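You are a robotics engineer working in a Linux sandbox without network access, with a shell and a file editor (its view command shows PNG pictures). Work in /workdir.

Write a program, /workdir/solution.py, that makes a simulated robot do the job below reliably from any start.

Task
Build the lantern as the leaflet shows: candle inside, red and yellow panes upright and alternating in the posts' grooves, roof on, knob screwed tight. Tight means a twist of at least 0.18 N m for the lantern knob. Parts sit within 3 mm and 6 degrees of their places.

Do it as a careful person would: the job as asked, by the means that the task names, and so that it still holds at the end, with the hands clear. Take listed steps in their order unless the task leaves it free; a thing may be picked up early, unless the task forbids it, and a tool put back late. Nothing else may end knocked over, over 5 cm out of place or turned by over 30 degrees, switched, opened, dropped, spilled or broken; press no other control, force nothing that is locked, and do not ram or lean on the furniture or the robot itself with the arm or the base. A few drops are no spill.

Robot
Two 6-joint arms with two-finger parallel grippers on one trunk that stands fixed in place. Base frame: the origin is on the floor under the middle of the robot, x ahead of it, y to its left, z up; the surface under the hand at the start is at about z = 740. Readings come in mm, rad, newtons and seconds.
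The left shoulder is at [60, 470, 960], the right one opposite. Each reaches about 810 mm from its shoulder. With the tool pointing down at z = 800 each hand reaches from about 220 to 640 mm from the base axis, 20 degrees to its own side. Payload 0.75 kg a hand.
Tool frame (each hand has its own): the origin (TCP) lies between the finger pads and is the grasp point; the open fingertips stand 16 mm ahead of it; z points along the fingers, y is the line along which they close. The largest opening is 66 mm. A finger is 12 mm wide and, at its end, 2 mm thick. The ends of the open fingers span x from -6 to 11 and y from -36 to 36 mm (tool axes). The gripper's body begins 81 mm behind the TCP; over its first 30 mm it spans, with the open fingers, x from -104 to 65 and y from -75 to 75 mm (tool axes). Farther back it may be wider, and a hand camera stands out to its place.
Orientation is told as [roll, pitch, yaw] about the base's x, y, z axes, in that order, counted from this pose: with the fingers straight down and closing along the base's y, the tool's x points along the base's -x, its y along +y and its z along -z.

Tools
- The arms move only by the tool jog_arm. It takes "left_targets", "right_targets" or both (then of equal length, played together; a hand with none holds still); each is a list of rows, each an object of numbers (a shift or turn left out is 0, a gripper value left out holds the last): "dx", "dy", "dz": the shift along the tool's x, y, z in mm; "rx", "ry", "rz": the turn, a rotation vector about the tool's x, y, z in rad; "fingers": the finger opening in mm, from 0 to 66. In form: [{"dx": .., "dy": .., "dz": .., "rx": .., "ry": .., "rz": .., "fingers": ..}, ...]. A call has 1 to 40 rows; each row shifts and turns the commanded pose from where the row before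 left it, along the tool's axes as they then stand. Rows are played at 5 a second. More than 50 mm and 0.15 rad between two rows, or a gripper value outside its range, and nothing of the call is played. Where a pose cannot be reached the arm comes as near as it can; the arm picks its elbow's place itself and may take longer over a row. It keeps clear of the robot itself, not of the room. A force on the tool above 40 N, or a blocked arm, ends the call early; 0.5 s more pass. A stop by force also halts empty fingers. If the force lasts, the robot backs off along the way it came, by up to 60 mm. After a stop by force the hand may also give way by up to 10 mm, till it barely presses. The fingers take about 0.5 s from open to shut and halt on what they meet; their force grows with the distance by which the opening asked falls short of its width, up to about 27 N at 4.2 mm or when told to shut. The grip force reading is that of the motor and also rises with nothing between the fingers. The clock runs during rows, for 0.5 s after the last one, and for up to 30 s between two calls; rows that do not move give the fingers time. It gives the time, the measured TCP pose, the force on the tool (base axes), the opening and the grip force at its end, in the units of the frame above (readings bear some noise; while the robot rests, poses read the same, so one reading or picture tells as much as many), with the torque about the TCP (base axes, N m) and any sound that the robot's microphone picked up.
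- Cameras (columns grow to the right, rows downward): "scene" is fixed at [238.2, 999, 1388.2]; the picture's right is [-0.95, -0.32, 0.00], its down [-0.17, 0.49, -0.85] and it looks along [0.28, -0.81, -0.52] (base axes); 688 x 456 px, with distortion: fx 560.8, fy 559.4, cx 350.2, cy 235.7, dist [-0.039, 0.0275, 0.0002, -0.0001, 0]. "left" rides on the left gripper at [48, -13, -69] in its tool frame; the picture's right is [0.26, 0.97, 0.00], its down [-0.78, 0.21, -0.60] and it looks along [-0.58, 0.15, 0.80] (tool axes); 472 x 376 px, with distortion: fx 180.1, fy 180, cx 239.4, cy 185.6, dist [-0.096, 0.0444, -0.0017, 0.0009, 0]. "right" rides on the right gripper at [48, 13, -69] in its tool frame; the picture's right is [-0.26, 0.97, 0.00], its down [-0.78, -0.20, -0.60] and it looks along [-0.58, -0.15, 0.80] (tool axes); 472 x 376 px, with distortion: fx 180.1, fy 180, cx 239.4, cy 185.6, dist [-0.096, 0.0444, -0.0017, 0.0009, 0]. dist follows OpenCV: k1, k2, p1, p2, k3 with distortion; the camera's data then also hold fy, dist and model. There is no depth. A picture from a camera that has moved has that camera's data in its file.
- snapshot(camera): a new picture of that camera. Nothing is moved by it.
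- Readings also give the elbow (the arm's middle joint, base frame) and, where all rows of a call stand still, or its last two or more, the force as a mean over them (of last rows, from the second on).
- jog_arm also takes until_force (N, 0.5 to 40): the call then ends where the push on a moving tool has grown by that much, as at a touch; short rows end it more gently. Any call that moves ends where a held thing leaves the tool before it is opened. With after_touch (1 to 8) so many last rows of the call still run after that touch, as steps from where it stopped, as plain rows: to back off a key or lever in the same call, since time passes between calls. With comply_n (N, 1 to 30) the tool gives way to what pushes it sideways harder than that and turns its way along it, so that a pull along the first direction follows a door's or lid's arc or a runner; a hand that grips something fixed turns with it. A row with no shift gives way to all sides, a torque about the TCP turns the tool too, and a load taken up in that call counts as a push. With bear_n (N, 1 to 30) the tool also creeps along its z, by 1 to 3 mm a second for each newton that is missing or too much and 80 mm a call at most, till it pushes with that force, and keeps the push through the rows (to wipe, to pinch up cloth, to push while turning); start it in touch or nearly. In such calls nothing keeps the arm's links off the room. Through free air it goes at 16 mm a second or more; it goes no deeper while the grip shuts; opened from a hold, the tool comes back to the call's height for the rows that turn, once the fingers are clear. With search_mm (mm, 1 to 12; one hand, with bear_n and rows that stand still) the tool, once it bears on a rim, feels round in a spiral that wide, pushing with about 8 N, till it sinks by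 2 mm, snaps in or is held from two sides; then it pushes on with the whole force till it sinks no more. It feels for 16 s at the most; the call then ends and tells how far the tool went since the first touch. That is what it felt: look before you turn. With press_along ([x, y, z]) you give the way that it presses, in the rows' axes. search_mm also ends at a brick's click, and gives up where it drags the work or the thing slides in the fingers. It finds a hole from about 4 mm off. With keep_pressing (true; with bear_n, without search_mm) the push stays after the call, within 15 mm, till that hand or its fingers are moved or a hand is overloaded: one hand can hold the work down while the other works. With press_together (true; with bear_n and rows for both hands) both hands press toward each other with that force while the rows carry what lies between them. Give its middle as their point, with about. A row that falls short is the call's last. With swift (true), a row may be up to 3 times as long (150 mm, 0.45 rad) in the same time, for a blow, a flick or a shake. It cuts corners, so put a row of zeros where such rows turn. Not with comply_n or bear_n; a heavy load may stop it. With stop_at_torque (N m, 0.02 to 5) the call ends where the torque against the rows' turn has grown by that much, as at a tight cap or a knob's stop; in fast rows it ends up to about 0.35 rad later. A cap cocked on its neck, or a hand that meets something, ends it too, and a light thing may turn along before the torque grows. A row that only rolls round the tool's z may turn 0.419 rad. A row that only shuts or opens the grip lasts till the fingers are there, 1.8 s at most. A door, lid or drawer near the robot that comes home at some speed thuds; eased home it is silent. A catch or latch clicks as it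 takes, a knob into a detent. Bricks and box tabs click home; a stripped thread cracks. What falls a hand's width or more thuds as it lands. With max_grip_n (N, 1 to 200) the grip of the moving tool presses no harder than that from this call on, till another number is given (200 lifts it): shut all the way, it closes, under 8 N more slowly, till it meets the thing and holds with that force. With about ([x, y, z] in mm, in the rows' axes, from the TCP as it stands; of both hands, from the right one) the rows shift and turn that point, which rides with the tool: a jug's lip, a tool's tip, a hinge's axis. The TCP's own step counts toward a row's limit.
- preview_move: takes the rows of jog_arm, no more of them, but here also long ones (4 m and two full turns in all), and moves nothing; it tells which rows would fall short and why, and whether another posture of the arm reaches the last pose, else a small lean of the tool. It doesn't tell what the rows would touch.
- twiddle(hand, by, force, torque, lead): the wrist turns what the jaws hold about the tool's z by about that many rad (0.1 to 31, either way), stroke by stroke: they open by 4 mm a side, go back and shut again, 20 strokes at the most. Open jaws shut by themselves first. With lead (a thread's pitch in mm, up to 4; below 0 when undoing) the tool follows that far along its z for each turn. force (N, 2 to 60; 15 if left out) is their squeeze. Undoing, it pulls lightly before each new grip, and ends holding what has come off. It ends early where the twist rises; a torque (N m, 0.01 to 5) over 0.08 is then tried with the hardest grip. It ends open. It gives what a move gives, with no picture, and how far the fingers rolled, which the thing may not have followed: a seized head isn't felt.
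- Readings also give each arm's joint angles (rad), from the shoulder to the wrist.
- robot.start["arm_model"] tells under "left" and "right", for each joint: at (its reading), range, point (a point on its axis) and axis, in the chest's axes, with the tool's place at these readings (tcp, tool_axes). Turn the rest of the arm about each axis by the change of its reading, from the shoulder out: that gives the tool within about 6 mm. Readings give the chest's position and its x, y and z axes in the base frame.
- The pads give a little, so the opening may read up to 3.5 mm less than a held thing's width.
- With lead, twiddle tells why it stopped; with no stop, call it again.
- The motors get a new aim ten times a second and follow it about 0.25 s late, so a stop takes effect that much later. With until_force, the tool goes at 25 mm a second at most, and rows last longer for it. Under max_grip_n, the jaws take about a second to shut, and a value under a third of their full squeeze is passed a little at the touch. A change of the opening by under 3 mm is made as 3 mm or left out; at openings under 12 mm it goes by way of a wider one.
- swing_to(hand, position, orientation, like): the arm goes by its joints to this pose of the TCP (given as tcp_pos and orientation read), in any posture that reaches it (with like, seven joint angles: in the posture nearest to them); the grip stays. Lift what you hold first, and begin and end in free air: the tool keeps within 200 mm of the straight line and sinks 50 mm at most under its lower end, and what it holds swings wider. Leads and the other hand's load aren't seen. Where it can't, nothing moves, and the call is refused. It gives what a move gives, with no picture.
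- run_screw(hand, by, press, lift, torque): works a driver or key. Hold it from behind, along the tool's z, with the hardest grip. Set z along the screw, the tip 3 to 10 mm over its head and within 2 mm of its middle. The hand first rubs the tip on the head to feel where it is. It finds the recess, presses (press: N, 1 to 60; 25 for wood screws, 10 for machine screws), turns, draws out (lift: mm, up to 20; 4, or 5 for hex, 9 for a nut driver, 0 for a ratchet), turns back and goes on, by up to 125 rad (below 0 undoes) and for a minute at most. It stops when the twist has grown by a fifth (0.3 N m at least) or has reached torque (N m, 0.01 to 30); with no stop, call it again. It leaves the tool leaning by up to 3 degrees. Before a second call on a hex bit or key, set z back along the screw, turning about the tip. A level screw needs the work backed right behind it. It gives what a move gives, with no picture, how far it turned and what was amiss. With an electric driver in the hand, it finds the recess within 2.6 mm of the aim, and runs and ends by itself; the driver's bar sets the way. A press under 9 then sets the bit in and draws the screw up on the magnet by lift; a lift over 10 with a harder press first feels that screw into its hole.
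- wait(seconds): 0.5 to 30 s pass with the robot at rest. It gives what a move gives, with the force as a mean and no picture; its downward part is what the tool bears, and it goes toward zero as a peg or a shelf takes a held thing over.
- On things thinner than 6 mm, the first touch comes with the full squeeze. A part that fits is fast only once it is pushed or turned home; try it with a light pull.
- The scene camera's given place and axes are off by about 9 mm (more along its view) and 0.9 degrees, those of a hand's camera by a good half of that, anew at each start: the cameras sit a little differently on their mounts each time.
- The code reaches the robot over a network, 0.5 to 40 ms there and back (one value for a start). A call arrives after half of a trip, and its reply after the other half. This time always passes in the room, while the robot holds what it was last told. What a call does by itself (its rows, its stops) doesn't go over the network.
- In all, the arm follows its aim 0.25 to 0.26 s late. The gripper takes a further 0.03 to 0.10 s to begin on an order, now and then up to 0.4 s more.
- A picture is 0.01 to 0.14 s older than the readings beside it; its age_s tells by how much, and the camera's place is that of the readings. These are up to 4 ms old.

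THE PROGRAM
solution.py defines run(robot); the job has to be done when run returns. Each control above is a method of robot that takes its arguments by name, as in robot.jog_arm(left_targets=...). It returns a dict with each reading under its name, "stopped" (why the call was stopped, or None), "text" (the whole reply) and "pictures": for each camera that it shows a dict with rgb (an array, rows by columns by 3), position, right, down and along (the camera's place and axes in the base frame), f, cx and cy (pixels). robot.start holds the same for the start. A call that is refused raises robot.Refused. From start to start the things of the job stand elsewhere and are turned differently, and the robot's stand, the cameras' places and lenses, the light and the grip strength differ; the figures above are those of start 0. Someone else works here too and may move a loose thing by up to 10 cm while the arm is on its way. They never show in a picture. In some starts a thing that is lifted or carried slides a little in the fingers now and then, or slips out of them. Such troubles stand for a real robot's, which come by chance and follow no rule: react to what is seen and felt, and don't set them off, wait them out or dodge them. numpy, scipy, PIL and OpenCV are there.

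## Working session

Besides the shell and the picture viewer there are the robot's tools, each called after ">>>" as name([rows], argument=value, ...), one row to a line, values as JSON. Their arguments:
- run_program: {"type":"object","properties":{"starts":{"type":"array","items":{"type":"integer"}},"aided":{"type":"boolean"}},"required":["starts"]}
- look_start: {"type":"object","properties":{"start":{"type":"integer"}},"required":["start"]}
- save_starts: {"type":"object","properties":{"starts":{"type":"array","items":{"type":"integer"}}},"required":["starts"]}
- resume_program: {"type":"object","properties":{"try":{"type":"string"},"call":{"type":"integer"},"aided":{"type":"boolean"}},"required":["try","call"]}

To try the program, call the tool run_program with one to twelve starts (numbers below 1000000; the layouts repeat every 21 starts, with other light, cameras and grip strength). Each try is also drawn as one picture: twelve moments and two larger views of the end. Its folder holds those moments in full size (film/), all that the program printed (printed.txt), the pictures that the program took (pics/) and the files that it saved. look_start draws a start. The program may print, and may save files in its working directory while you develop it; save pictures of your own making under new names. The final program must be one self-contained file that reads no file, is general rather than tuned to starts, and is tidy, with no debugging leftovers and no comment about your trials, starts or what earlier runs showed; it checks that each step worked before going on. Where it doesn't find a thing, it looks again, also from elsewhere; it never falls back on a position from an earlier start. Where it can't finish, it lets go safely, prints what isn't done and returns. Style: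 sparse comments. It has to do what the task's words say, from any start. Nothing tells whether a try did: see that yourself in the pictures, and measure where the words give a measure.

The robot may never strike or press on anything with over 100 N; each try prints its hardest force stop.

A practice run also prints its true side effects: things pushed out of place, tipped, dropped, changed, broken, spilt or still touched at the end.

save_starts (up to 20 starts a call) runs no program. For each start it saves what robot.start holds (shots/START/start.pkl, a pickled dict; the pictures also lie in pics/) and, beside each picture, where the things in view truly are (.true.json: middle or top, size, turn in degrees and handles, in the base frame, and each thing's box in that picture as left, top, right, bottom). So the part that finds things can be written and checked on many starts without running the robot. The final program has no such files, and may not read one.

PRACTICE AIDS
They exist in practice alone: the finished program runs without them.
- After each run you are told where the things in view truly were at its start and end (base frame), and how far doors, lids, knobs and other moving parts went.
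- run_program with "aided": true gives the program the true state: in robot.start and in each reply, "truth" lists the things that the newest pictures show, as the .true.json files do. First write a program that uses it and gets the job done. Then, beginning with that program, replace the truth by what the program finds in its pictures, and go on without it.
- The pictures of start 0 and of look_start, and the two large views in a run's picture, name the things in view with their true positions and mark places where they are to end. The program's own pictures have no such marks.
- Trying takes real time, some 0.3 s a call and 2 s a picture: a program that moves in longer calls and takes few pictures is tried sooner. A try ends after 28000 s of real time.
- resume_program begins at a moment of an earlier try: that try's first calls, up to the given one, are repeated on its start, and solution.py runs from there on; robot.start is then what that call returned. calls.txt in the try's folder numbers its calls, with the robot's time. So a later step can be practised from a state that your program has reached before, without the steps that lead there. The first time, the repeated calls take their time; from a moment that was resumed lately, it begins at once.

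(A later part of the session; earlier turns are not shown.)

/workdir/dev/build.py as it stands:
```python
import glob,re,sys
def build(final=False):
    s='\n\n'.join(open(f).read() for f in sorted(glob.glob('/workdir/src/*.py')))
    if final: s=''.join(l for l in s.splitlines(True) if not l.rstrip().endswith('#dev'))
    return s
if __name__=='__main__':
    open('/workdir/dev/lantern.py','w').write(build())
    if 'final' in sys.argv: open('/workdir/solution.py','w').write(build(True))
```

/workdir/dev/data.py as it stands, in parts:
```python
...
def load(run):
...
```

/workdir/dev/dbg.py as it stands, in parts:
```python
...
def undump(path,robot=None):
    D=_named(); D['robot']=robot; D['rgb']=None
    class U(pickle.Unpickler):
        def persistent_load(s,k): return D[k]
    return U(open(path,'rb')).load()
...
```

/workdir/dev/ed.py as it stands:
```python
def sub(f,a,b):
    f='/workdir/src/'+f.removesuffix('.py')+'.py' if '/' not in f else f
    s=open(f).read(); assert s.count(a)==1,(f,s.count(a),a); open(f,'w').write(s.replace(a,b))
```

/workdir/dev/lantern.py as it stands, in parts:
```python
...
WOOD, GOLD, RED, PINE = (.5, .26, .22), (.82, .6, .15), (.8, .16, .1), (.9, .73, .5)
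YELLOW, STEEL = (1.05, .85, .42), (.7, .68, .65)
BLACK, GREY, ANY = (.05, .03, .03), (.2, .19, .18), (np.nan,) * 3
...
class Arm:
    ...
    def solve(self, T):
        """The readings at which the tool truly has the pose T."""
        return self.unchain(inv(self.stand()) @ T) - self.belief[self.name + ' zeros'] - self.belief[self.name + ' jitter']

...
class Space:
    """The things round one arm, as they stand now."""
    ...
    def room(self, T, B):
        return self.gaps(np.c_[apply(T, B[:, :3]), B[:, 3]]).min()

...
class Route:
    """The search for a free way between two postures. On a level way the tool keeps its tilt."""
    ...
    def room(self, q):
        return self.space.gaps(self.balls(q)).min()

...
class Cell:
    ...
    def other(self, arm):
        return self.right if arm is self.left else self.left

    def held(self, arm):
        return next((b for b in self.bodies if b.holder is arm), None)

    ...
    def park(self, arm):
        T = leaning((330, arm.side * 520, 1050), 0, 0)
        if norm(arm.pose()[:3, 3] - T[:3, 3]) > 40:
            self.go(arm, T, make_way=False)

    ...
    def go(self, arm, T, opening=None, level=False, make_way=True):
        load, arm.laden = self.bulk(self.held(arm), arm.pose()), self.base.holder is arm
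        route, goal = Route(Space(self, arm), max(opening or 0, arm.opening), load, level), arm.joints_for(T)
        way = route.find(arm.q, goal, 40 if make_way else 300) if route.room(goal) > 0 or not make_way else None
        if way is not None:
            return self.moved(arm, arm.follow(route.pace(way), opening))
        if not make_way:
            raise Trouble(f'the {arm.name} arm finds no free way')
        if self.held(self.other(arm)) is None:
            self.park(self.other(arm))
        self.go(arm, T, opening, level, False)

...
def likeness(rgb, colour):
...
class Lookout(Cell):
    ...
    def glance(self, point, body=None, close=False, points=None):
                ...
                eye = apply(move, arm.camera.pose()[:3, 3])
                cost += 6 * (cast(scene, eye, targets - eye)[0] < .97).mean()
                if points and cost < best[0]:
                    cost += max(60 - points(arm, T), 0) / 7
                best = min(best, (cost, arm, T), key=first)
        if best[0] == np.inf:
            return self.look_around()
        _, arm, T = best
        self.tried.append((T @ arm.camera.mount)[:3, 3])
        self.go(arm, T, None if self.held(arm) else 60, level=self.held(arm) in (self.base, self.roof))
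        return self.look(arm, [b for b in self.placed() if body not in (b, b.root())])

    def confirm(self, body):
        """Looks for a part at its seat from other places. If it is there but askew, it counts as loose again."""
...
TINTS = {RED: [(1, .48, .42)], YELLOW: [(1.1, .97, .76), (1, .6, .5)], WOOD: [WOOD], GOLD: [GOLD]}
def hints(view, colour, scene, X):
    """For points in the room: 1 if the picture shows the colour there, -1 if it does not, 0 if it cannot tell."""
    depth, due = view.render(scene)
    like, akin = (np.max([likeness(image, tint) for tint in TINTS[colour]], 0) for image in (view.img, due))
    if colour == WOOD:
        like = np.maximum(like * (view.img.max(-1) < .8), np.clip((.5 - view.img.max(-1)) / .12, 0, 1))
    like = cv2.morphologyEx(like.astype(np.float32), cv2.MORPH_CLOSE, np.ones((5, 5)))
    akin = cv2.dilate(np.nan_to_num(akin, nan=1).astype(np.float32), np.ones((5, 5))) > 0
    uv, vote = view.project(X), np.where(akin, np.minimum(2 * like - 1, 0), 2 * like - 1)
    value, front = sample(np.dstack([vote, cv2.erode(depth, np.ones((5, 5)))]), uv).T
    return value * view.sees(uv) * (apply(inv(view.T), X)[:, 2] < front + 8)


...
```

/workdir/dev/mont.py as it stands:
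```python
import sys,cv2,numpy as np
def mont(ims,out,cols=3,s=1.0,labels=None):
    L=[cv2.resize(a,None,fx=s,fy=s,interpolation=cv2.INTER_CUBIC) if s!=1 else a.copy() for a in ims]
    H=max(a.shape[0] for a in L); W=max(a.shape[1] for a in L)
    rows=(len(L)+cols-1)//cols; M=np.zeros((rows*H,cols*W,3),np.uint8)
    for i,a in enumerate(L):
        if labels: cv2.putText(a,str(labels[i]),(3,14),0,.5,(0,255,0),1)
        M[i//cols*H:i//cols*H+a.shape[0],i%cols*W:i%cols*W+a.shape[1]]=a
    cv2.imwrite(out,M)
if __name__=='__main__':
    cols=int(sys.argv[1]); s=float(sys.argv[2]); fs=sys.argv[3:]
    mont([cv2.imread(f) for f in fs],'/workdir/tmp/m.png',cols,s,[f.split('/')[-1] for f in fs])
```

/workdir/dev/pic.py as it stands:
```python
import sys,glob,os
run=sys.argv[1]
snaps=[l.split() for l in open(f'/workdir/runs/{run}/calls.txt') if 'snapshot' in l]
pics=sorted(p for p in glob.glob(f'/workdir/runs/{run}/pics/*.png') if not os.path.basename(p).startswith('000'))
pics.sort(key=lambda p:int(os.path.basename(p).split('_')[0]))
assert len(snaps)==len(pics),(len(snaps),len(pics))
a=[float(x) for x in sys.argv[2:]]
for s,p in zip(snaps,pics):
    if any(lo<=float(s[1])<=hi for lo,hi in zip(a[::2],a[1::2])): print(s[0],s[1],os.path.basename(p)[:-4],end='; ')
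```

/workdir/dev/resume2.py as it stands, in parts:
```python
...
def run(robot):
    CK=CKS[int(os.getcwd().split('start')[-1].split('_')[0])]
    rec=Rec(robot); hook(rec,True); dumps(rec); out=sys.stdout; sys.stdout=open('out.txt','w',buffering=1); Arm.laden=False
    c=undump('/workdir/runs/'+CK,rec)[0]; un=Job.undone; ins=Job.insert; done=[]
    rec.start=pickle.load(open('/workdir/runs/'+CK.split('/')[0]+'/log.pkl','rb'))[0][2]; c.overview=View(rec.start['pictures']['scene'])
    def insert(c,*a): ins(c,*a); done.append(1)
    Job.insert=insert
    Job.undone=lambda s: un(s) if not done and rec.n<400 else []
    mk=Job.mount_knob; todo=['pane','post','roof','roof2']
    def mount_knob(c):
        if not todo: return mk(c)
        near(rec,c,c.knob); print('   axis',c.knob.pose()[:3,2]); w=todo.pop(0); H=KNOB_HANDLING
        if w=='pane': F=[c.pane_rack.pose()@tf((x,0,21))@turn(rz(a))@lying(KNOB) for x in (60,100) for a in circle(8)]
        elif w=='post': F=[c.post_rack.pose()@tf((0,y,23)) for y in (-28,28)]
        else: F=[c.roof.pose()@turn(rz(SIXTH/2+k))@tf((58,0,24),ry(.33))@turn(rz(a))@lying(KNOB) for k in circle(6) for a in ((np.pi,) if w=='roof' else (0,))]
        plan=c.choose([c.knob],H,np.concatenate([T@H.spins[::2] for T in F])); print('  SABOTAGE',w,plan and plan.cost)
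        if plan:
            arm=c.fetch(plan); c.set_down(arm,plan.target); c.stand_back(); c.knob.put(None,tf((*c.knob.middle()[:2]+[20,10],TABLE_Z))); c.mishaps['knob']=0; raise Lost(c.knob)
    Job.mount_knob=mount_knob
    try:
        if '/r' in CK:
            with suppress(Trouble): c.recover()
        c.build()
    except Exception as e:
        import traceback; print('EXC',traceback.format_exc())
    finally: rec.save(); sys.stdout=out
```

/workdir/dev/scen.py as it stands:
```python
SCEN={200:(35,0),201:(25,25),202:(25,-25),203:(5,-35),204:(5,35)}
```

```bash
cd /workdir/dev; python3 - <<'E'
from dbg import *
C=dict(WOOD=WOOD,GOLD=GOLD,RED=RED,PINE=PINE,YELLOW=YELLOW,STEEL=STEEL,BLACK=BLACK,GREY=GREY,cs=(1.13,1.06,.95),cl=(.85,.78,.68))
for k,t in TINTS.items(): print(k,{n:round(float(max(likeness(np.array(c),x) for x in t)),2) for n,c in C.items()})
L=pickle.load(open('/workdir/runs/068_start204/log.pkl','rb'))
for n in (67,108):
    print(L[n][2]['text'][:330]); print(len(L[n][1]['right_targets']),[L[i][2].get('right_joint angles') for i in (n-2,n-1,n)],L[n][2]['right_tcp_pos'])
E
grep -c "REACH" /workdir/runs/0[56]*/out.txt | grep -v ":0"
```

```text
(0.8, 0.16, 0.1) {'WOOD': 1.0, 'GOLD': 0.0, 'RED': 1.0, 'PINE': 0.0, 'YELLOW': 0.0, 'STEEL': 0.0, 'BLACK': 0.0, 'GREY': 0.0, 'cs': 0.0, 'cl': 0.0}
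(1.05, 0.85, 0.42) {'WOOD': 1.0, 'GOLD': 1.0, 'RED': 1.0, 'PINE': 1.0, 'YELLOW': 1.0, 'STEEL': 0.0, 'BLACK': 0.14, 'GREY': 0.0, 'cs': 0.22, 'cl': 0.59}
(0.5, 0.26, 0.22) {'WOOD': 1.0, 'GOLD': 0.0, 'RED': 1.0, 'PINE': 0.0, 'YELLOW': 0.0, 'STEEL': 0.0, 'BLACK': 0.0, 'GREY': 0.0, 'cs': 0.0, 'cl': 0.0}
(0.82, 0.6, 0.15) {'WOOD': 0.0, 'GOLD': 1.0, 'RED': 0.0, 'PINE': 0.11, 'YELLOW': 0.72, 'STEEL': 0.0, 'BLACK': 0.0, 'GREY': 0.0, 'cs': 0.0, 'cl': 0.0}
time: 1096.0
left_tcp_pos: [424.6, 28.3, 1001.4]
left_orientation: [0.11, -0.352, -1.147]
left_wrist_force: [-7.5, 8.7, -2.9]
left_moment: [0.07, 0.12, 0.11]
left_grip_width: 59.7
left_grip_force: 0.0
left_joint angles: [0.887, 0.52, 0.0, 1.059, -0.017, 1.194, -0.239]
left_elbow: [187.2, 314.0, 1190.9]
right_tcp_pos: [403.1, -80
8 [[0.859, 0.602, 0.0, 1.0, -0.003, 1.546, 1.937], None, [0.859, 0.607, 0.0, 0.991, -0.026, 1.55, 1.911]] [403.1, -80.9, 964.7]
time: 1176.3
left_tcp_pos: [425.6, 27.2, 999.7]
left_orientation: [0.112, -0.347, -1.146]
left_wrist_force: [10.5, -11.2, 1.7]
left_moment: [0.06, 0.11, -0.11]
left_grip_width: 59.7
left_grip_force: 0.0
left_joint angles: [0.888, 0.531, 0.0, 1.049, -0.023, 1.199, -0.236]
left_elbow: [187.9, 311.9, 1189.0]
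right_tcp_pos: [432.7, 
13 [[0.857, 0.602, 0.0, 1.002, -0.01, 1.545, 1.934], None, [0.899, 0.604, 0.0, 0.941, -0.283, 1.553, 1.562]] [432.7, -91.8, 989.6]
/workdir/runs/053_start36/out.txt:1
/workdir/runs/068_start204/out.txt:2
```

```bash
cd /workdir/dev; python3 - <<'E'
from dbg import *
L=pickle.load(open('/workdir/runs/068_start204/log.pkl','rb'))
for n in (67,108):
    print([l for l in L[n][2]['text'].splitlines() if 'reach' in l])
c=undump('/workdir/runs/068_start204/ck/r67.pkl')[0]
print(Route(Space(c,c.right),60,()).room(c.right.q))
E
grep -A3 REACH /workdir/runs/053_start36/out.txt | cut -c1-200
```

```text
['right hand out of reach, approached as far as the arm can: row 1 (row 1: the arm would meet the other arm; short by 2.0 mm and 0.07 rad)']
['right hand out of reach, approached as far as the arm can: row 11 (row 11: the arm would meet the other arm; short by 8.0 mm and 0.105 rad)']
18.241274579237693
   REACH 587 chest axes: [[1.0, 0.0, 0.0], [0.0, 1.0, 0.0], [0.0, 0.0, 1.0]]
  TROUBLE 587 the left arm was stopped: out of reach @mount_pane/fit/insert/push_home/go/moved
    watch base:0.54/314 roof:0.99/254 knob:1.00/40 post r:0.83/149 pane r:0.77/66 ['post 0:0.16/41', 'post 3:0.35/23']
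STEP mount_pane call 589
```

```bash
cd /workdir/dev; python3 - <<'E'
from ed import *
sub('f_finds',"np.ones((5, 5))) > 0\n","np.ones((5, 5))) > .12\n")
sub('f_find','''        self.tried.append((T @ arm.camera.mount)[:3, 3])
''','''        self.tried.append((T @ arm.camera.mount)[:3, 3])
        if self.held(self.other(arm)) is None and Route(Space(self, arm), 60, ()).room(arm.solve(T)) < 60:
            with suppress(Trouble):
                self.park(self.other(arm))
''')
E
python3 build.py; sed -i 's/rec.n<400/rec.n<330/' resume2.py; cp resume2.py ../solution.py
```

```text
(no output)
```

>>> resume_program(try="064_start204", call=485, aided=true)

```text
start 204: the program ran to its end; ended at 1438 s after 219 calls; force stops 0; side effects: none; picture: runs/069_start204/film.png
truly, at the start (base frame, mm): lantern base middle [526.0, 251.0, 840.0], turned 168.0 degrees; battery candle middle [633.0, 12.0, 775.0], turned 110.0 degrees; lantern post middle [373.0, 536.0, 811.0], turned 173.0 degrees; lantern post middle [366.0, 482.0, 811.0], turned 173.0 degrees; lantern post middle [358.0, 427.0, 811.0], turned 173.0 degrees; lantern post middle [422.0, 530.0, 811.0], turned 173.0 degrees; lantern post middle [415.0, 475.0, 811.0], turned 173.0 degrees; lantern post middle [408.0, 421.0, 811.0], turned 173.0 degrees; yellow lantern pane middle [416.0, 25.0, 802.0], turned -71.0 degrees; red lantern pane middle [447.0, -62.0, 802.0], turned -71.0 degrees; yellow lantern pane middle [478.0, -150.0, 802.0], turned -71.0 degrees; red lantern pane middle [477.0, 46.0, 802.0], turned -71.0 degrees; yellow lantern pane middle [507.0, -41.0, 802.0], turned -71.0 degrees; red lantern pane middle [538.0, -129.0, 802.0], turned -71.0 degrees;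 lantern roof middle [579.0, 497.0, 768.0], turned 85.0 degrees; lantern knob middle [384.0, -241.0, 754.0], turned -83.0 degrees
truly, at the end (base frame, mm): lantern base middle [462.0, 258.0, 840.0], turned 149.0 degrees; lantern post middle [461.0, 186.0, 817.0], turned -91.0 degrees; lantern post middle [401.0, 295.0, 817.0], turned 150.0 degrees; lantern post middle [399.0, 223.0, 817.0], turned -150.0 degrees; yellow lantern pane middle [430.0, 205.0, 824.0], turned -32.0 degrees; red lantern pane middle [400.0, 259.0, 824.0], turned 89.0 degrees; lantern roof middle [463.0, 259.0, 900.0], turned 29.0 degrees; lantern knob middle [462.0, 258.0, 954.0], turned -111.0 degrees; post holder middle [390.0, 478.0, 752.0], turned -97.0 degrees; pane holder middle [479.0, -51.0, 751.0], turned -71.0 degrees; leaflet middle [839.0, 346.0, 873.0], turned -98.0 degrees; red red date dish middle [471.0, -786.0, 762.0], turned 2.0 degrees
```

```bash
cd /workdir; d=$(ls -d runs/* | tail -1); echo $d; grep -v "watch\|STEP\|shut\|spot knob $\|spot knob 0.[0-2]" $d/out.txt | cut -c1-200 | head -80
```

```text
runs/069_start204
    perch base 0.67 [481. 322. 907.]
    pinned knob [0.68 0.38 0.34 0.29 0.27 0.37 0.38 0.32 0.42 0.33 0.36 0.32 0.3  0.25 0.22 0.37 0.33 0.33 0.29 0.28 0.28 0.31 0.3  0.33 0.42 0.4  0.37 0.36 0.29 0.24 0.31 0.26 0.33]
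  TROUBLE 27 the knob has come off the rod @tighten/grip_knob
   TRUE knob [([485.0, 323.0, 913.0], -154.0, 18)] est [482.2 324.5 914.1] -3
   axis [0.17 0.33 0.93]
  SABOTAGE pane 6.31027099139946
fetch knob 6.3 l25>r-128 [ 517. -165.  775.]
    sight ['knob'] 1.0 [0.58]
    sight ['knob'] 5 [0.59]
    sight ['knob'] 1.0 [0.75]
    sight ['knob'] 5 [0.75]
    sight ['knob'] 1.0 [0.74]
    sight ['knob'] 5 [0.77]
  TROUBLE 57 the knob is not where it was @mount_knob
    perch pane rack 0.77 [ 510. -152.  773.]
    pinned knob [0.72 0.56 0.43 0.43 0.47 0.43 0.76 0.58 0.51 0.48 0.49 0.45 0.53 0.45 0.5  0.5  0.46 0.47 0.5  0.5  0.52 0.76 0.73 0.49 0.51 0.45 0.62 0.47 0.44 0.54 0.59 0.49 0.46]
   TRUE knob [([513.0, -144.0, 777.0], 19.0, 90)] est [ 509.5 -145.4  777.7] 158
   axis [-0.37  0.93  0.06]
  SABOTAGE post 7.367197549961221
fetch knob 7.4 r-110>l0 [391. 506. 763.]
    sight ['knob'] 1.0 [0.73]
    sight ['knob'] 5 [0.86]
    sight ['knob'] 1.0 [0.62]
    sight ['knob'] 5 [0.6]
  TROUBLE 105 the knob is not where it was @mount_knob
    perch post rack 0.8 [392. 506. 775.]
    pinned knob [1.   0.54 0.47 0.51 0.42 0.43 0.54 0.5  0.59 0.61 0.59 0.54 0.49 0.54 0.53 0.57 0.49 0.58 0.43 0.41 0.43 0.57 0.52 0.51 0.44 0.63 0.56 0.45 0.38 0.5  0.61 0.55 0.46]
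   TRUE knob [([393.0, 507.0, 784.0], -32.0, 0)] est [391.2 507.  783.2] -1
   axis [-0.01 -0.    1.  ]
  SABOTAGE roof 1.5621908571390075
fetch knob 1.6 l45 [379. 260. 902.]
    sight ['knob'] 1.0 [0.61]
    sight ['knob'] 5 [0.61]
    sight ['knob'] 1.0 [0.61]
    sight ['knob'] 5 [0.65]
  TROUBLE 136 the knob is not where it was @mount_knob
    perch base 0.72 [387. 255. 902.]
    pinned knob [0.33 0.47 0.3  0.21 0.24 0.32 0.25 0.27 0.18 0.21 0.3  0.26 0.33 0.27 0.2  0.27 0.35 0.48 0.27 0.25 0.21 0.26 0.3  0.22 0.29 0.27 0.29 0.31 0.28 0.34 0.22 0.28 0.38]
   TRUE knob [([396.0, 254.0, 907.0], 83.0, 72)] est [393.6 252.9 907.3] 10
   axis [ 0.98 -0.03  0.19]
  SABOTAGE roof2 0.39625724837864984
fetch knob 0.4 l90 [484. 296. 915.]
    sight ['knob'] 1.0 [0.]
    sight ['knob'] 5 [0.04]
  TROUBLE 167 the knob is not where it was @mount_knob/set_down/sight/sight
    perch post rack 0.0 [  501.   240. -2236.]
    perch base 0.0 [  349.   499. -2147.]
    spot knob 0.82@[733. 502.] 0.80@[735. 504.] 0.76@[736. 508.]
    spot knob 0.83@[725. 503.] 0.42@[736. 504.] 0.40@[733. 495.]
fetch knob 3.9 l-38 [566. 480. 740.]
fetch knob 1.5 l0 [461. 259. 934.]
   over [0. 0.] t=1432 tip=[ 0.7 -0.2 11.4] rot=[ 0.1 -0.1 -0. ] Fz=2.3 inhand=[-1.5  0.   1.3  0.  -0.2  0.2] fit=0.82/75
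   tried    t=1434 tip=[ 0.  -0.2  2.2] rot=[ 0.1 -0.   0. ] Fz=3.9
   home     t=1435 tip=[ 0.4 -0.   2.1] rot=[ 0.1 -0.1  0. ] Fz=12.6
   seated knob [-0.6 -0.1  2.2] 0.89/99
```

```bash
cd /workdir/dev; python3 - <<'E'
from ed import *
sub('f_find','''        if self.held(self.other(arm)) is None and Route(Space(self, arm), 60, ()).room(arm.solve(T)) < 60:
''','''        if self.held(self.other(arm)) is None:
''')
E
python3 build.py final; python3 lint.py; cp ../solution.py final_069.py; cd ..; for f in runs/0[3-6]*/out.txt; do grep -q SABOT $f || grep -H -A1 "left the tool" $f | grep TROUBLE | sed 's/runs\///; s/\/out.txt-//; s/is not where it was//' | cut -c1-130; done; for f in runs/0[3-6]*/out.txt; do grep -q SABOT $f || grep -l "seated candle" $f; done | wc -l
```

```text
unused def __len__
unused def __getitem__
unused def __lt__
long []
032_start37  TROUBLE 444 the roof  @mount_roof/fit/insert/push_home/go/moved
033_start22  TROUBLE 405 the roof  @mount_roof/fit/fetch/move/moved
033_start33  TROUBLE 71 the candle  @mount_candle/mount/fit/fetch/go/moved
037_start48  TROUBLE 527 the roof  @mount_roof/fit/insert/push_home/go/moved
037_start48  TROUBLE 577 the knob  @mount_knob/mount/fit/fetch/go/moved
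037_start49  TROUBLE 478 the knob  @mount_knob/mount/fit/fetch/go/moved
043_start69  TROUBLE 484 the knob  @mount_knob/mount/fit/fetch/move/moved
043_start70  TROUBLE 617 the pane 4  @mount_pane/fit/insert/push_home/inspect/go/moved
048_start97  TROUBLE 465 the knob  @mount_knob/mount/fit/insert/push_home/<genexpr>/sinks/moved
051_start62  TROUBLE 501 the roof  @mount_roof/fit/insert/push_home/go/moved
061_start115  TROUBLE 596 the knob  @mount_knob/mount/fit/fetch/go/moved
062_start136  TROUBLE 565 the knob  @mount_knob/mount/fit/insert/push_home/<genexpr>/sinks/moved
064_start201  TROUBLE 530 the knob  @mount_knob/mount/fit/insert/push_home/go/moved
064_start205  TROUBLE 492 the knob  @mount_knob/mount/fit/insert/push_home/<genexpr>/sinks/moved
69
```

```bash
cd /workdir/dev; echo "SCEN={}" > scen.py; cp -r ../src ../tmp/src_069; timeout 500 python3 mock.py 3 | tail -5 | cut -c1-100; grep -c "#dev" ../solution.py; wc -l ../solution.py
```

```text
3 ok cpu27 move688s | site [436. 182.] cost 1.4 now inf [] base:0.8/l-45 site [436. 182.] cost -5.6 
0
2594 ../solution.py
```

>>> run_program(starts=[206,207,208,209,210,211])

```text
start 206: the program ran to its end; ended at 1237 s after 621 calls; force stops 0; side effects: none; picture: runs/070_start206/film.png
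truly, at the start (base frame, mm): lantern base middle [515.0, 185.0, 840.0], turned 69.0 degrees; battery candle middle [520.0, -334.0, 775.0], turned -91.0 degrees; lantern post middle [387.0, 488.0, 811.0], turned 174.0 degrees; lantern post middle [381.0, 433.0, 811.0], turned 174.0 degrees; lantern post middle [375.0, 378.0, 811.0], turned 174.0 degrees; lantern post middle [437.0, 482.0, 811.0], turned 174.0 degrees; lantern post middle [431.0, 427.0, 811.0], turned 174.0 degrees; lantern post middle [425.0, 373.0, 811.0], turned 174.0 degrees; yellow lantern pane middle [405.0, -5.0, 802.0], turned -89.0 degrees; red lantern pane middle [406.0, -98.0, 802.0], turned -89.0 degrees; yellow lantern pane middle [408.0, -191.0, 802.0], turned -89.0 degrees; red lantern pane middle [469.0, -4.0, 802.0], turned -89.0 degrees; yellow lantern pane middle [470.0, -97.0, 802.0], turned -89.0 degrees; red lantern pane middle [472.0, -190.0, 802.0], turned -89.0 degrees; lantern roof middle [622.0, 470.0, 768.0], turned -100.0 degrees; lantern knob middle [562.0, -105.0, 754.0], turned 87.0 degrees
truly, at the end (base frame, mm): lantern base middle [441.0, 208.0, 840.0], turned 91.0 degrees; lantern post middle [504.0, 173.0, 817.0], turned -30.0 degrees; lantern post middle [442.0, 136.0, 817.0], turned -89.0 degrees; lantern post middle [379.0, 171.0, 817.0], turned -149.0 degrees; yellow lantern pane middle [472.0, 154.0, 824.0], turned 31.0 degrees; red lantern pane middle [410.0, 153.0, 824.0], turned 151.0 degrees; lantern roof middle [441.0, 208.0, 900.0], turned -149.0 degrees; lantern knob middle [441.0, 208.0, 948.0], turned 148.0 degrees; post holder middle [405.0, 430.0, 752.0], turned -96.0 degrees

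start 207: the program ran to its end; ended at 1264 s after 611 calls; force stops 0; side effects: none; picture: runs/070_start207/film.png
truly, at the start (base frame, mm): lantern base middle [411.0, 180.0, 840.0], turned 177.0 degrees; battery candle middle [640.0, -64.0, 775.0], turned 122.0 degrees; lantern post middle [301.0, 512.0, 811.0], turned 177.0 degrees; lantern post middle [298.0, 457.0, 811.0], turned 177.0 degrees; lantern post middle [296.0, 402.0, 811.0], turned 177.0 degrees; lantern post middle [351.0, 509.0, 811.0], turned 177.0 degrees; lantern post middle [348.0, 454.0, 811.0], turned 177.0 degrees; lantern post middle [345.0, 399.0, 811.0], turned 177.0 degrees; yellow lantern pane middle [427.0, -28.0, 802.0], turned -92.0 degrees; red lantern pane middle [424.0, -121.0, 802.0], turned -92.0 degrees; yellow lantern pane middle [421.0, -214.0, 802.0], turned -92.0 degrees; red lantern pane middle [491.0, -30.0, 802.0], turned -92.0 degrees; yellow lantern pane middle [488.0, -123.0, 802.0], turned -92.0 degrees; red lantern pane middle [484.0, -216.0, 802.0], turned -92.0 degrees; lantern roof middle [588.0, 435.0, 768.0], turned 100.0 degrees; lantern knob middle [647.0, 264.0, 754.0], turned -25.0 degrees
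truly, at the end (base frame, mm): lantern base middle [414.0, 181.0, 840.0], turned 177.0 degrees; lantern post middle [447.0, 116.0, 817.0], turned -63.0 degrees; lantern post middle [342.0, 184.0, 817.0], turned 176.0 degrees; lantern post middle [375.0, 120.0, 817.0], turned -123.0 degrees; yellow lantern pane middle [359.0, 153.0, 824.0], turned 117.0 degrees; red lantern pane middle [410.0, 119.0, 824.0], turned -3.0 degrees; lantern roof middle [415.0, 181.0, 900.0], turned 57.0 degrees; lantern knob middle [414.0, 181.0, 948.0], turned -55.0 degrees; post holder middle [323.0, 456.0, 752.0], turned -93.0 degrees; red red date dish middle [421.0, -836.0, 762.0], turned 2.0 degrees

start 208: the program ran to its end; ended at 1125 s after 584 calls; force stops 0; side effects: none; picture: runs/070_start208/film.png
truly, at the start (base frame, mm): lantern base middle [465.0, 169.0, 840.0], turned 93.0 degrees; battery candle middle [532.0, -49.0, 775.0], turned -12.0 degrees; lantern post middle [413.0, 450.0, 811.0], turned 159.0 degrees; lantern post middle [393.0, 399.0, 811.0], turned 159.0 degrees; lantern post middle [373.0, 348.0, 811.0], turned 159.0 degrees; lantern post middle [460.0, 432.0, 811.0], turned 159.0 degrees; lantern post middle [440.0, 381.0, 811.0], turned 159.0 degrees; lantern post middle [420.0, 330.0, 811.0], turned 159.0 degrees; yellow lantern pane middle [390.0, -13.0, 802.0], turned -86.0 degrees; red lantern pane middle [396.0, -106.0, 802.0], turned -86.0 degrees; yellow lantern pane middle [402.0, -199.0, 802.0], turned -86.0 degrees; red lantern pane middle [454.0, -9.0, 802.0], turned -86.0 degrees; yellow lantern pane middle [460.0, -102.0, 802.0], turned -86.0 degrees; red lantern pane middle [466.0, -195.0, 802.0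], turned -86.0 degrees; lantern roof middle [633.0, 482.0, 768.0], turned -87.0 degrees; lantern knob middle [591.0, -252.0, 754.0], turned 122.0 degrees
truly, at the end (base frame, mm): lantern base middle [466.0, 169.0, 840.0], turned 93.0 degrees; lantern post middle [401.0, 202.0, 817.0], turned 153.0 degrees; lantern post middle [470.0, 98.0, 817.0], turned -88.0 degrees; lantern post middle [405.0, 130.0, 817.0], turned -147.0 degrees; yellow lantern pane middle [438.0, 114.0, 824.0], turned -26.0 degrees; red lantern pane middle [403.0, 166.0, 824.0], turned 93.0 degrees; lantern roof middle [466.0, 169.0, 900.0], turned -87.0 degrees; lantern knob middle [466.0, 169.0, 948.0], turned -128.0 degrees; post holder middle [417.0, 390.0, 752.0], turned -111.0 degrees

start 209: the program ran to its end; ended at 1182 s after 592 calls; force stops 0; side effects: none; picture: runs/070_start209/film.png
truly, at the start (base frame, mm): lantern base middle [610.0, 122.0, 840.0], turned 3.0 degrees; battery candle middle [752.0, -183.0, 775.0], turned -67.0 degrees; lantern post middle [433.0, 392.0, 811.0], turned -176.0 degrees; lantern post middle [437.0, 337.0, 811.0], turned -176.0 degrees; lantern post middle [441.0, 282.0, 811.0], turned -176.0 degrees; lantern post middle [483.0, 396.0, 811.0], turned -176.0 degrees; lantern post middle [487.0, 341.0, 811.0], turned -176.0 degrees; lantern post middle [491.0, 286.0, 811.0], turned -176.0 degrees; yellow lantern pane middle [461.0, -121.0, 802.0], turned -97.0 degrees; red lantern pane middle [449.0, -213.0, 802.0], turned -97.0 degrees; yellow lantern pane middle [438.0, -305.0, 802.0], turned -97.0 degrees; red lantern pane middle [525.0, -129.0, 802.0], turned -97.0 degrees; yellow lantern pane middle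 [513.0, -221.0, 802.0], turned -97.0 degrees; red lantern pane middle [501.0, -313.0, 802.0], turned -97.0 degrees; lantern roof middle [639.0, 361.0, 768.0], turned 87.0 degrees; lantern knob middle [611.0, -80.0, 754.0], turned 4.0 degrees
truly, at the end (base frame, mm): lantern base middle [469.0, 132.0, 840.0], turned 21.0 degrees; lantern post middle [536.0, 157.0, 817.0], turned 21.0 degrees; lantern post middle [414.0, 177.0, 817.0], turned 142.0 degrees; lantern post middle [481.0, 203.0, 817.0], turned 80.0 degrees; yellow lantern pane middle [508.0, 180.0, 824.0], turned -39.0 degrees; red lantern pane middle [447.0, 190.0, 824.0], turned -159.0 degrees; lantern roof middle [470.0, 132.0, 900.0], turned 81.0 degrees; lantern knob middle [820.0, 176.0, 760.0], turned -12.0 degrees; post holder middle [462.0, 339.0, 752.0], turned -86.0 degrees
Not done: knob, tightening; the knob lies out of reach.

start 210: the program ran to its end; ended at 1103 s after 577 calls; force stops 0; side effects: none; picture: runs/070_start210/film.png
truly, at the start (base frame, mm): lantern base middle [613.0, 146.0, 840.0], turned -8.0 degrees; battery candle middle [643.0, -92.0, 775.0], turned 0.0 degrees; lantern post middle [364.0, 408.0, 811.0], turned -175.0 degrees; lantern post middle [369.0, 354.0, 811.0], turned -175.0 degrees; lantern post middle [374.0, 299.0, 811.0], turned -175.0 degrees; lantern post middle [413.0, 413.0, 811.0], turned -175.0 degrees; lantern post middle [419.0, 358.0, 811.0], turned -175.0 degrees; lantern post middle [424.0, 304.0, 811.0], turned -175.0 degrees; yellow lantern pane middle [354.0, 11.0, 802.0], turned -82.0 degrees; red lantern pane middle [366.0, -81.0, 802.0], turned -82.0 degrees; yellow lantern pane middle [379.0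, -173.0, 802.0], turned -82.0 degrees; red lantern pane middle [417.0, 20.0, 802.0], turned -82.0 degrees; yellow lantern pane middle [430.0, -72.0, 802.0], turned -82.0 degrees; red lantern pane middle [443.0, -164.0, 802.0], turned -82.0 degrees; lantern roof middle [671.0, 443.0, 768.0], turned -77.0 degrees; lantern knob middle [564.0, -122.0, 754.0], turned 33.0 degrees
truly, at the end (base frame, mm): lantern base middle [478.0, 173.0, 840.0], turned -40.0 degrees; lantern post middle [491.0, 244.0, 817.0], turned 80.0 degrees; lantern post middle [410.0, 149.0, 817.0], turned -161.0 degrees; lantern post middle [423.0, 220.0, 817.0], turned 140.0 degrees; yellow lantern pane middle [417.0, 185.0, 824.0], turned -100.0 degrees; red lantern pane middle [457.0, 232.0, 824.0], turned -160.0 degrees; lantern roof middle [478.0, 173.0, 900.0], turned -100.0 degrees; lantern knob middle [478.0, 173.0, 948.0], turned -144.0 degrees; post holder middle [393.0, 356.0, 752.0], turned -84.0 degrees

start 211: the program ran to its end; ended at 1191 s after 590 calls; force stops 0; side effects: none; picture: runs/070_start211/film.png
truly, at the start (base frame, mm): lantern base middle [545.0, 167.0, 840.0], turned -120.0 degrees; battery candle middle [320.0, 146.0, 775.0], turned -98.0 degrees; lantern post middle [338.0, 455.0, 811.0], turned 179.0 degrees; lantern post middle [337.0, 400.0, 811.0], turned 179.0 degrees; lantern post middle [336.0, 345.0, 811.0], turned 179.0 degrees; lantern post middle [388.0, 454.0, 811.0], turned 179.0 degrees; lantern post middle [387.0, 399.0, 811.0], turned 179.0 degrees; lantern post middle [386.0, 344.0, 811.0], turned 179.0 degrees; yellow lantern pane middle [380.0, -83.0, 802.0], turned -64.0 degrees; red lantern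 pane middle [421.0, -166.0, 802.0], turned -64.0 degrees; yellow lantern pane middle [462.0, -250.0, 802.0], turned -64.0 degrees; red lantern pane middle [437.0, -55.0, 802.0], turned -64.0 degrees; yellow lantern pane middle [478.0, -138.0, 802.0], turned -64.0 degrees; red lantern pane middle [519.0, -222.0, 802.0], turned -64.0 degrees; lantern roof middle [591.0, 455.0, 768.0], turned 92.0 degrees; lantern knob middle [684.0, -180.0, 754.0], turned 49.0 degrees
truly, at the end (base frame, mm): lantern base middle [456.0, 192.0, 840.0], turned -161.0 degrees; lantern post middle [469.0, 263.0, 817.0], turned 80.0 degrees; lantern post middle [523.0, 216.0, 817.0], turned 19.0 degrees; lantern post middle [401.0, 239.0, 817.0], turned 138.0 degrees; red lantern pane middle [496.0, 239.0, 824.0], turned -41.0 degrees; lantern roof middle [455.0, 192.0, 900.0], turned 79.0 degrees; lantern knob middle [456.0, 192.0, 948.0], turned -143.0 degrees; post holder middle [362.0, 399.0, 752.0], turned -91.0 degrees
```

```bash
cd /workdir; grep -v "jog_arm\|snapshot" runs/070_start209/calls.txt | tr '\n' '|'; echo; awk '$1>490 && $1<560 {printf "%s %s %s | ", $1,$2,substr($4,1,4)}' runs/070_start209/calls.txt; python3 dev/pic.py 070_start209 1000 1135
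```

```text
1 0.8 s swing_to|3 7.8 s swing_to|62 164.2 s wait|538 1061.5 s wait|569 1158.4 s wait|571 1160.6 s wait|573 1162.7 s wait|575 1164.8 s wait|577 1166.9 s wait|579 1169.0 s wait|581 1171.2 s wait|583 1173.2 s wait|585 1175.3 s wait|587 1177.5 s wait|589 1179.6 s wait|591 1181.7 s wait|
491 983.5 snap | 492 985.5 jog_ | 493 985.5 snap | 494 985.5 snap | 495 987.9 jog_ | 496 987.9 snap | 497 987.9 snap | 498 990.4 jog_ | 499 992.7 jog_ | 500 993.9 jog_ | 501 996.8 jog_ | 502 998.6 jog_ | 503 999.9 jog_ | 504 1002.1 jog_ | 505 1003.6 jog_ | 506 1003.7 snap | 507 1004.0 snap | 508 1013.2 jog_ | 509 1014.0 jog_ | 510 1014.0 snap | 511 1015.5 jog_ | 512 1015.5 snap | 513 1017.2 jog_ | 514 1017.9 jog_ | 515 1019.3 jog_ | 516 1021.0 jog_ | 517 1027.5 jog_ | 518 1027.5 snap | 519 1032.9 jog_ | 520 1032.9 snap | 521 1034.6 jog_ | 522 1034.6 snap | 523 1036.6 jog_ | 524 1037.4 jog_ | 525 1038.7 jog_ | 526 1040.1 jog_ | 527 1042.0 jog_ | 528 1046.9 jog_ | 529 1046.9 snap | 530 1048.9 jog_ | 531 1050.7 jog_ | 532 1052.9 jog_ | 533 1055.1 jog_ | 534 1056.2 jog_ | 535 1058.0 jog_ | 536 1059.5 jog_ | 537 1059.6 snap | 538 1061.5 wait | 539 1069.5 jog_ | 540 1072.0 jog_ | 541 1072.0 snap | 542 1074.4 jog_ | 543 1074.5 snap | 544 1079.5 jog_ | 545 1079.6 snap | 546 1085.1 jog_ | 547 1085.1 snap | 548 1091.5 jog_ | 549 1100.2 jog_ | 550 1101.8 jog_ | 551 1101.8 snap | 552 1111.1 jog_ | 553 1112.9 jog_ | 554 1121.5 jog_ | 555 1123.0 jog_ | 556 1123.0 snap | 557 1127.4 jog_ | 558 1127.5 snap | 559 1130.9 jog_ | 506 1003.7 539_left; 507 1004.0 540_scene; 510 1014.0 543_right; 512 1015.5 545_right; 518 1027.5 551_right; 520 1032.9 553_left; 522 1034.6 555_left; 529 1046.9 562_left; 537 1059.6 571_left; 541 1072.0 575_left; 543 1074.5 577_left; 545 1079.6 579_left; 547 1085.1 581_left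; 551 1101.8 585_right; 556 1123.0 591_left; 558 1127.5 593_left; 560 1130.9 595_left; 
```

View /workdir/runs/070_start209/film.png

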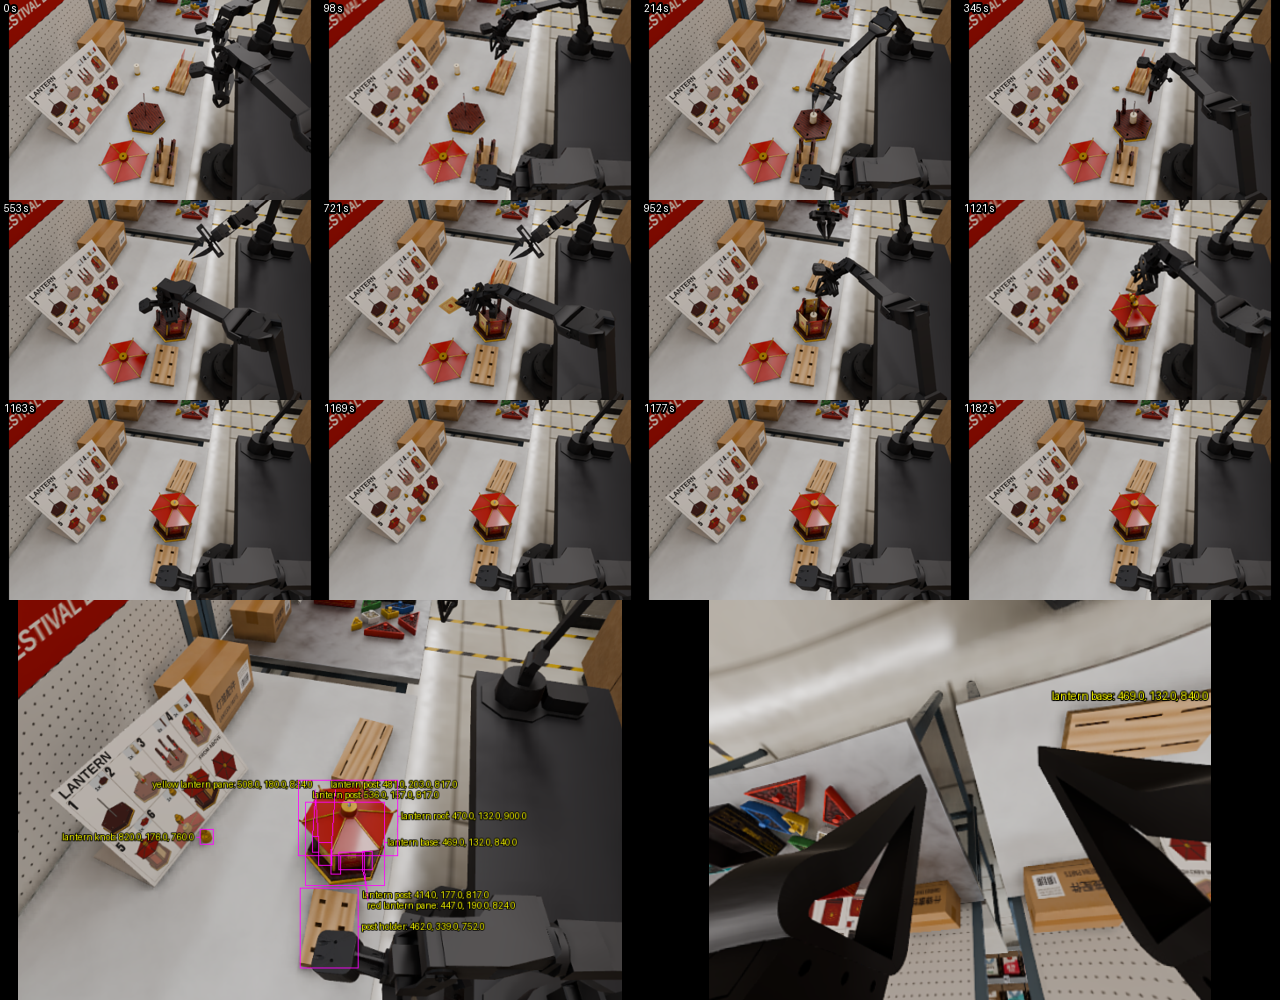

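```bash
cd /workdir; python3 dev/pic.py 070_start209 1135 1160; cd runs/070_start209/pics; python3 /workdir/dev/mont.py 3 1.0 562_left.png 571_left.png 575_left.png 577_left.png 579_left.png 581_left.png 585_right.png 591_left.png 593_left.png
```

```text
562 1135.4 597_left; 564 1138.0 599_left; 566 1146.6 601_left; 568 1156.3 603_scene; 570 1158.5 605_scene; 
```

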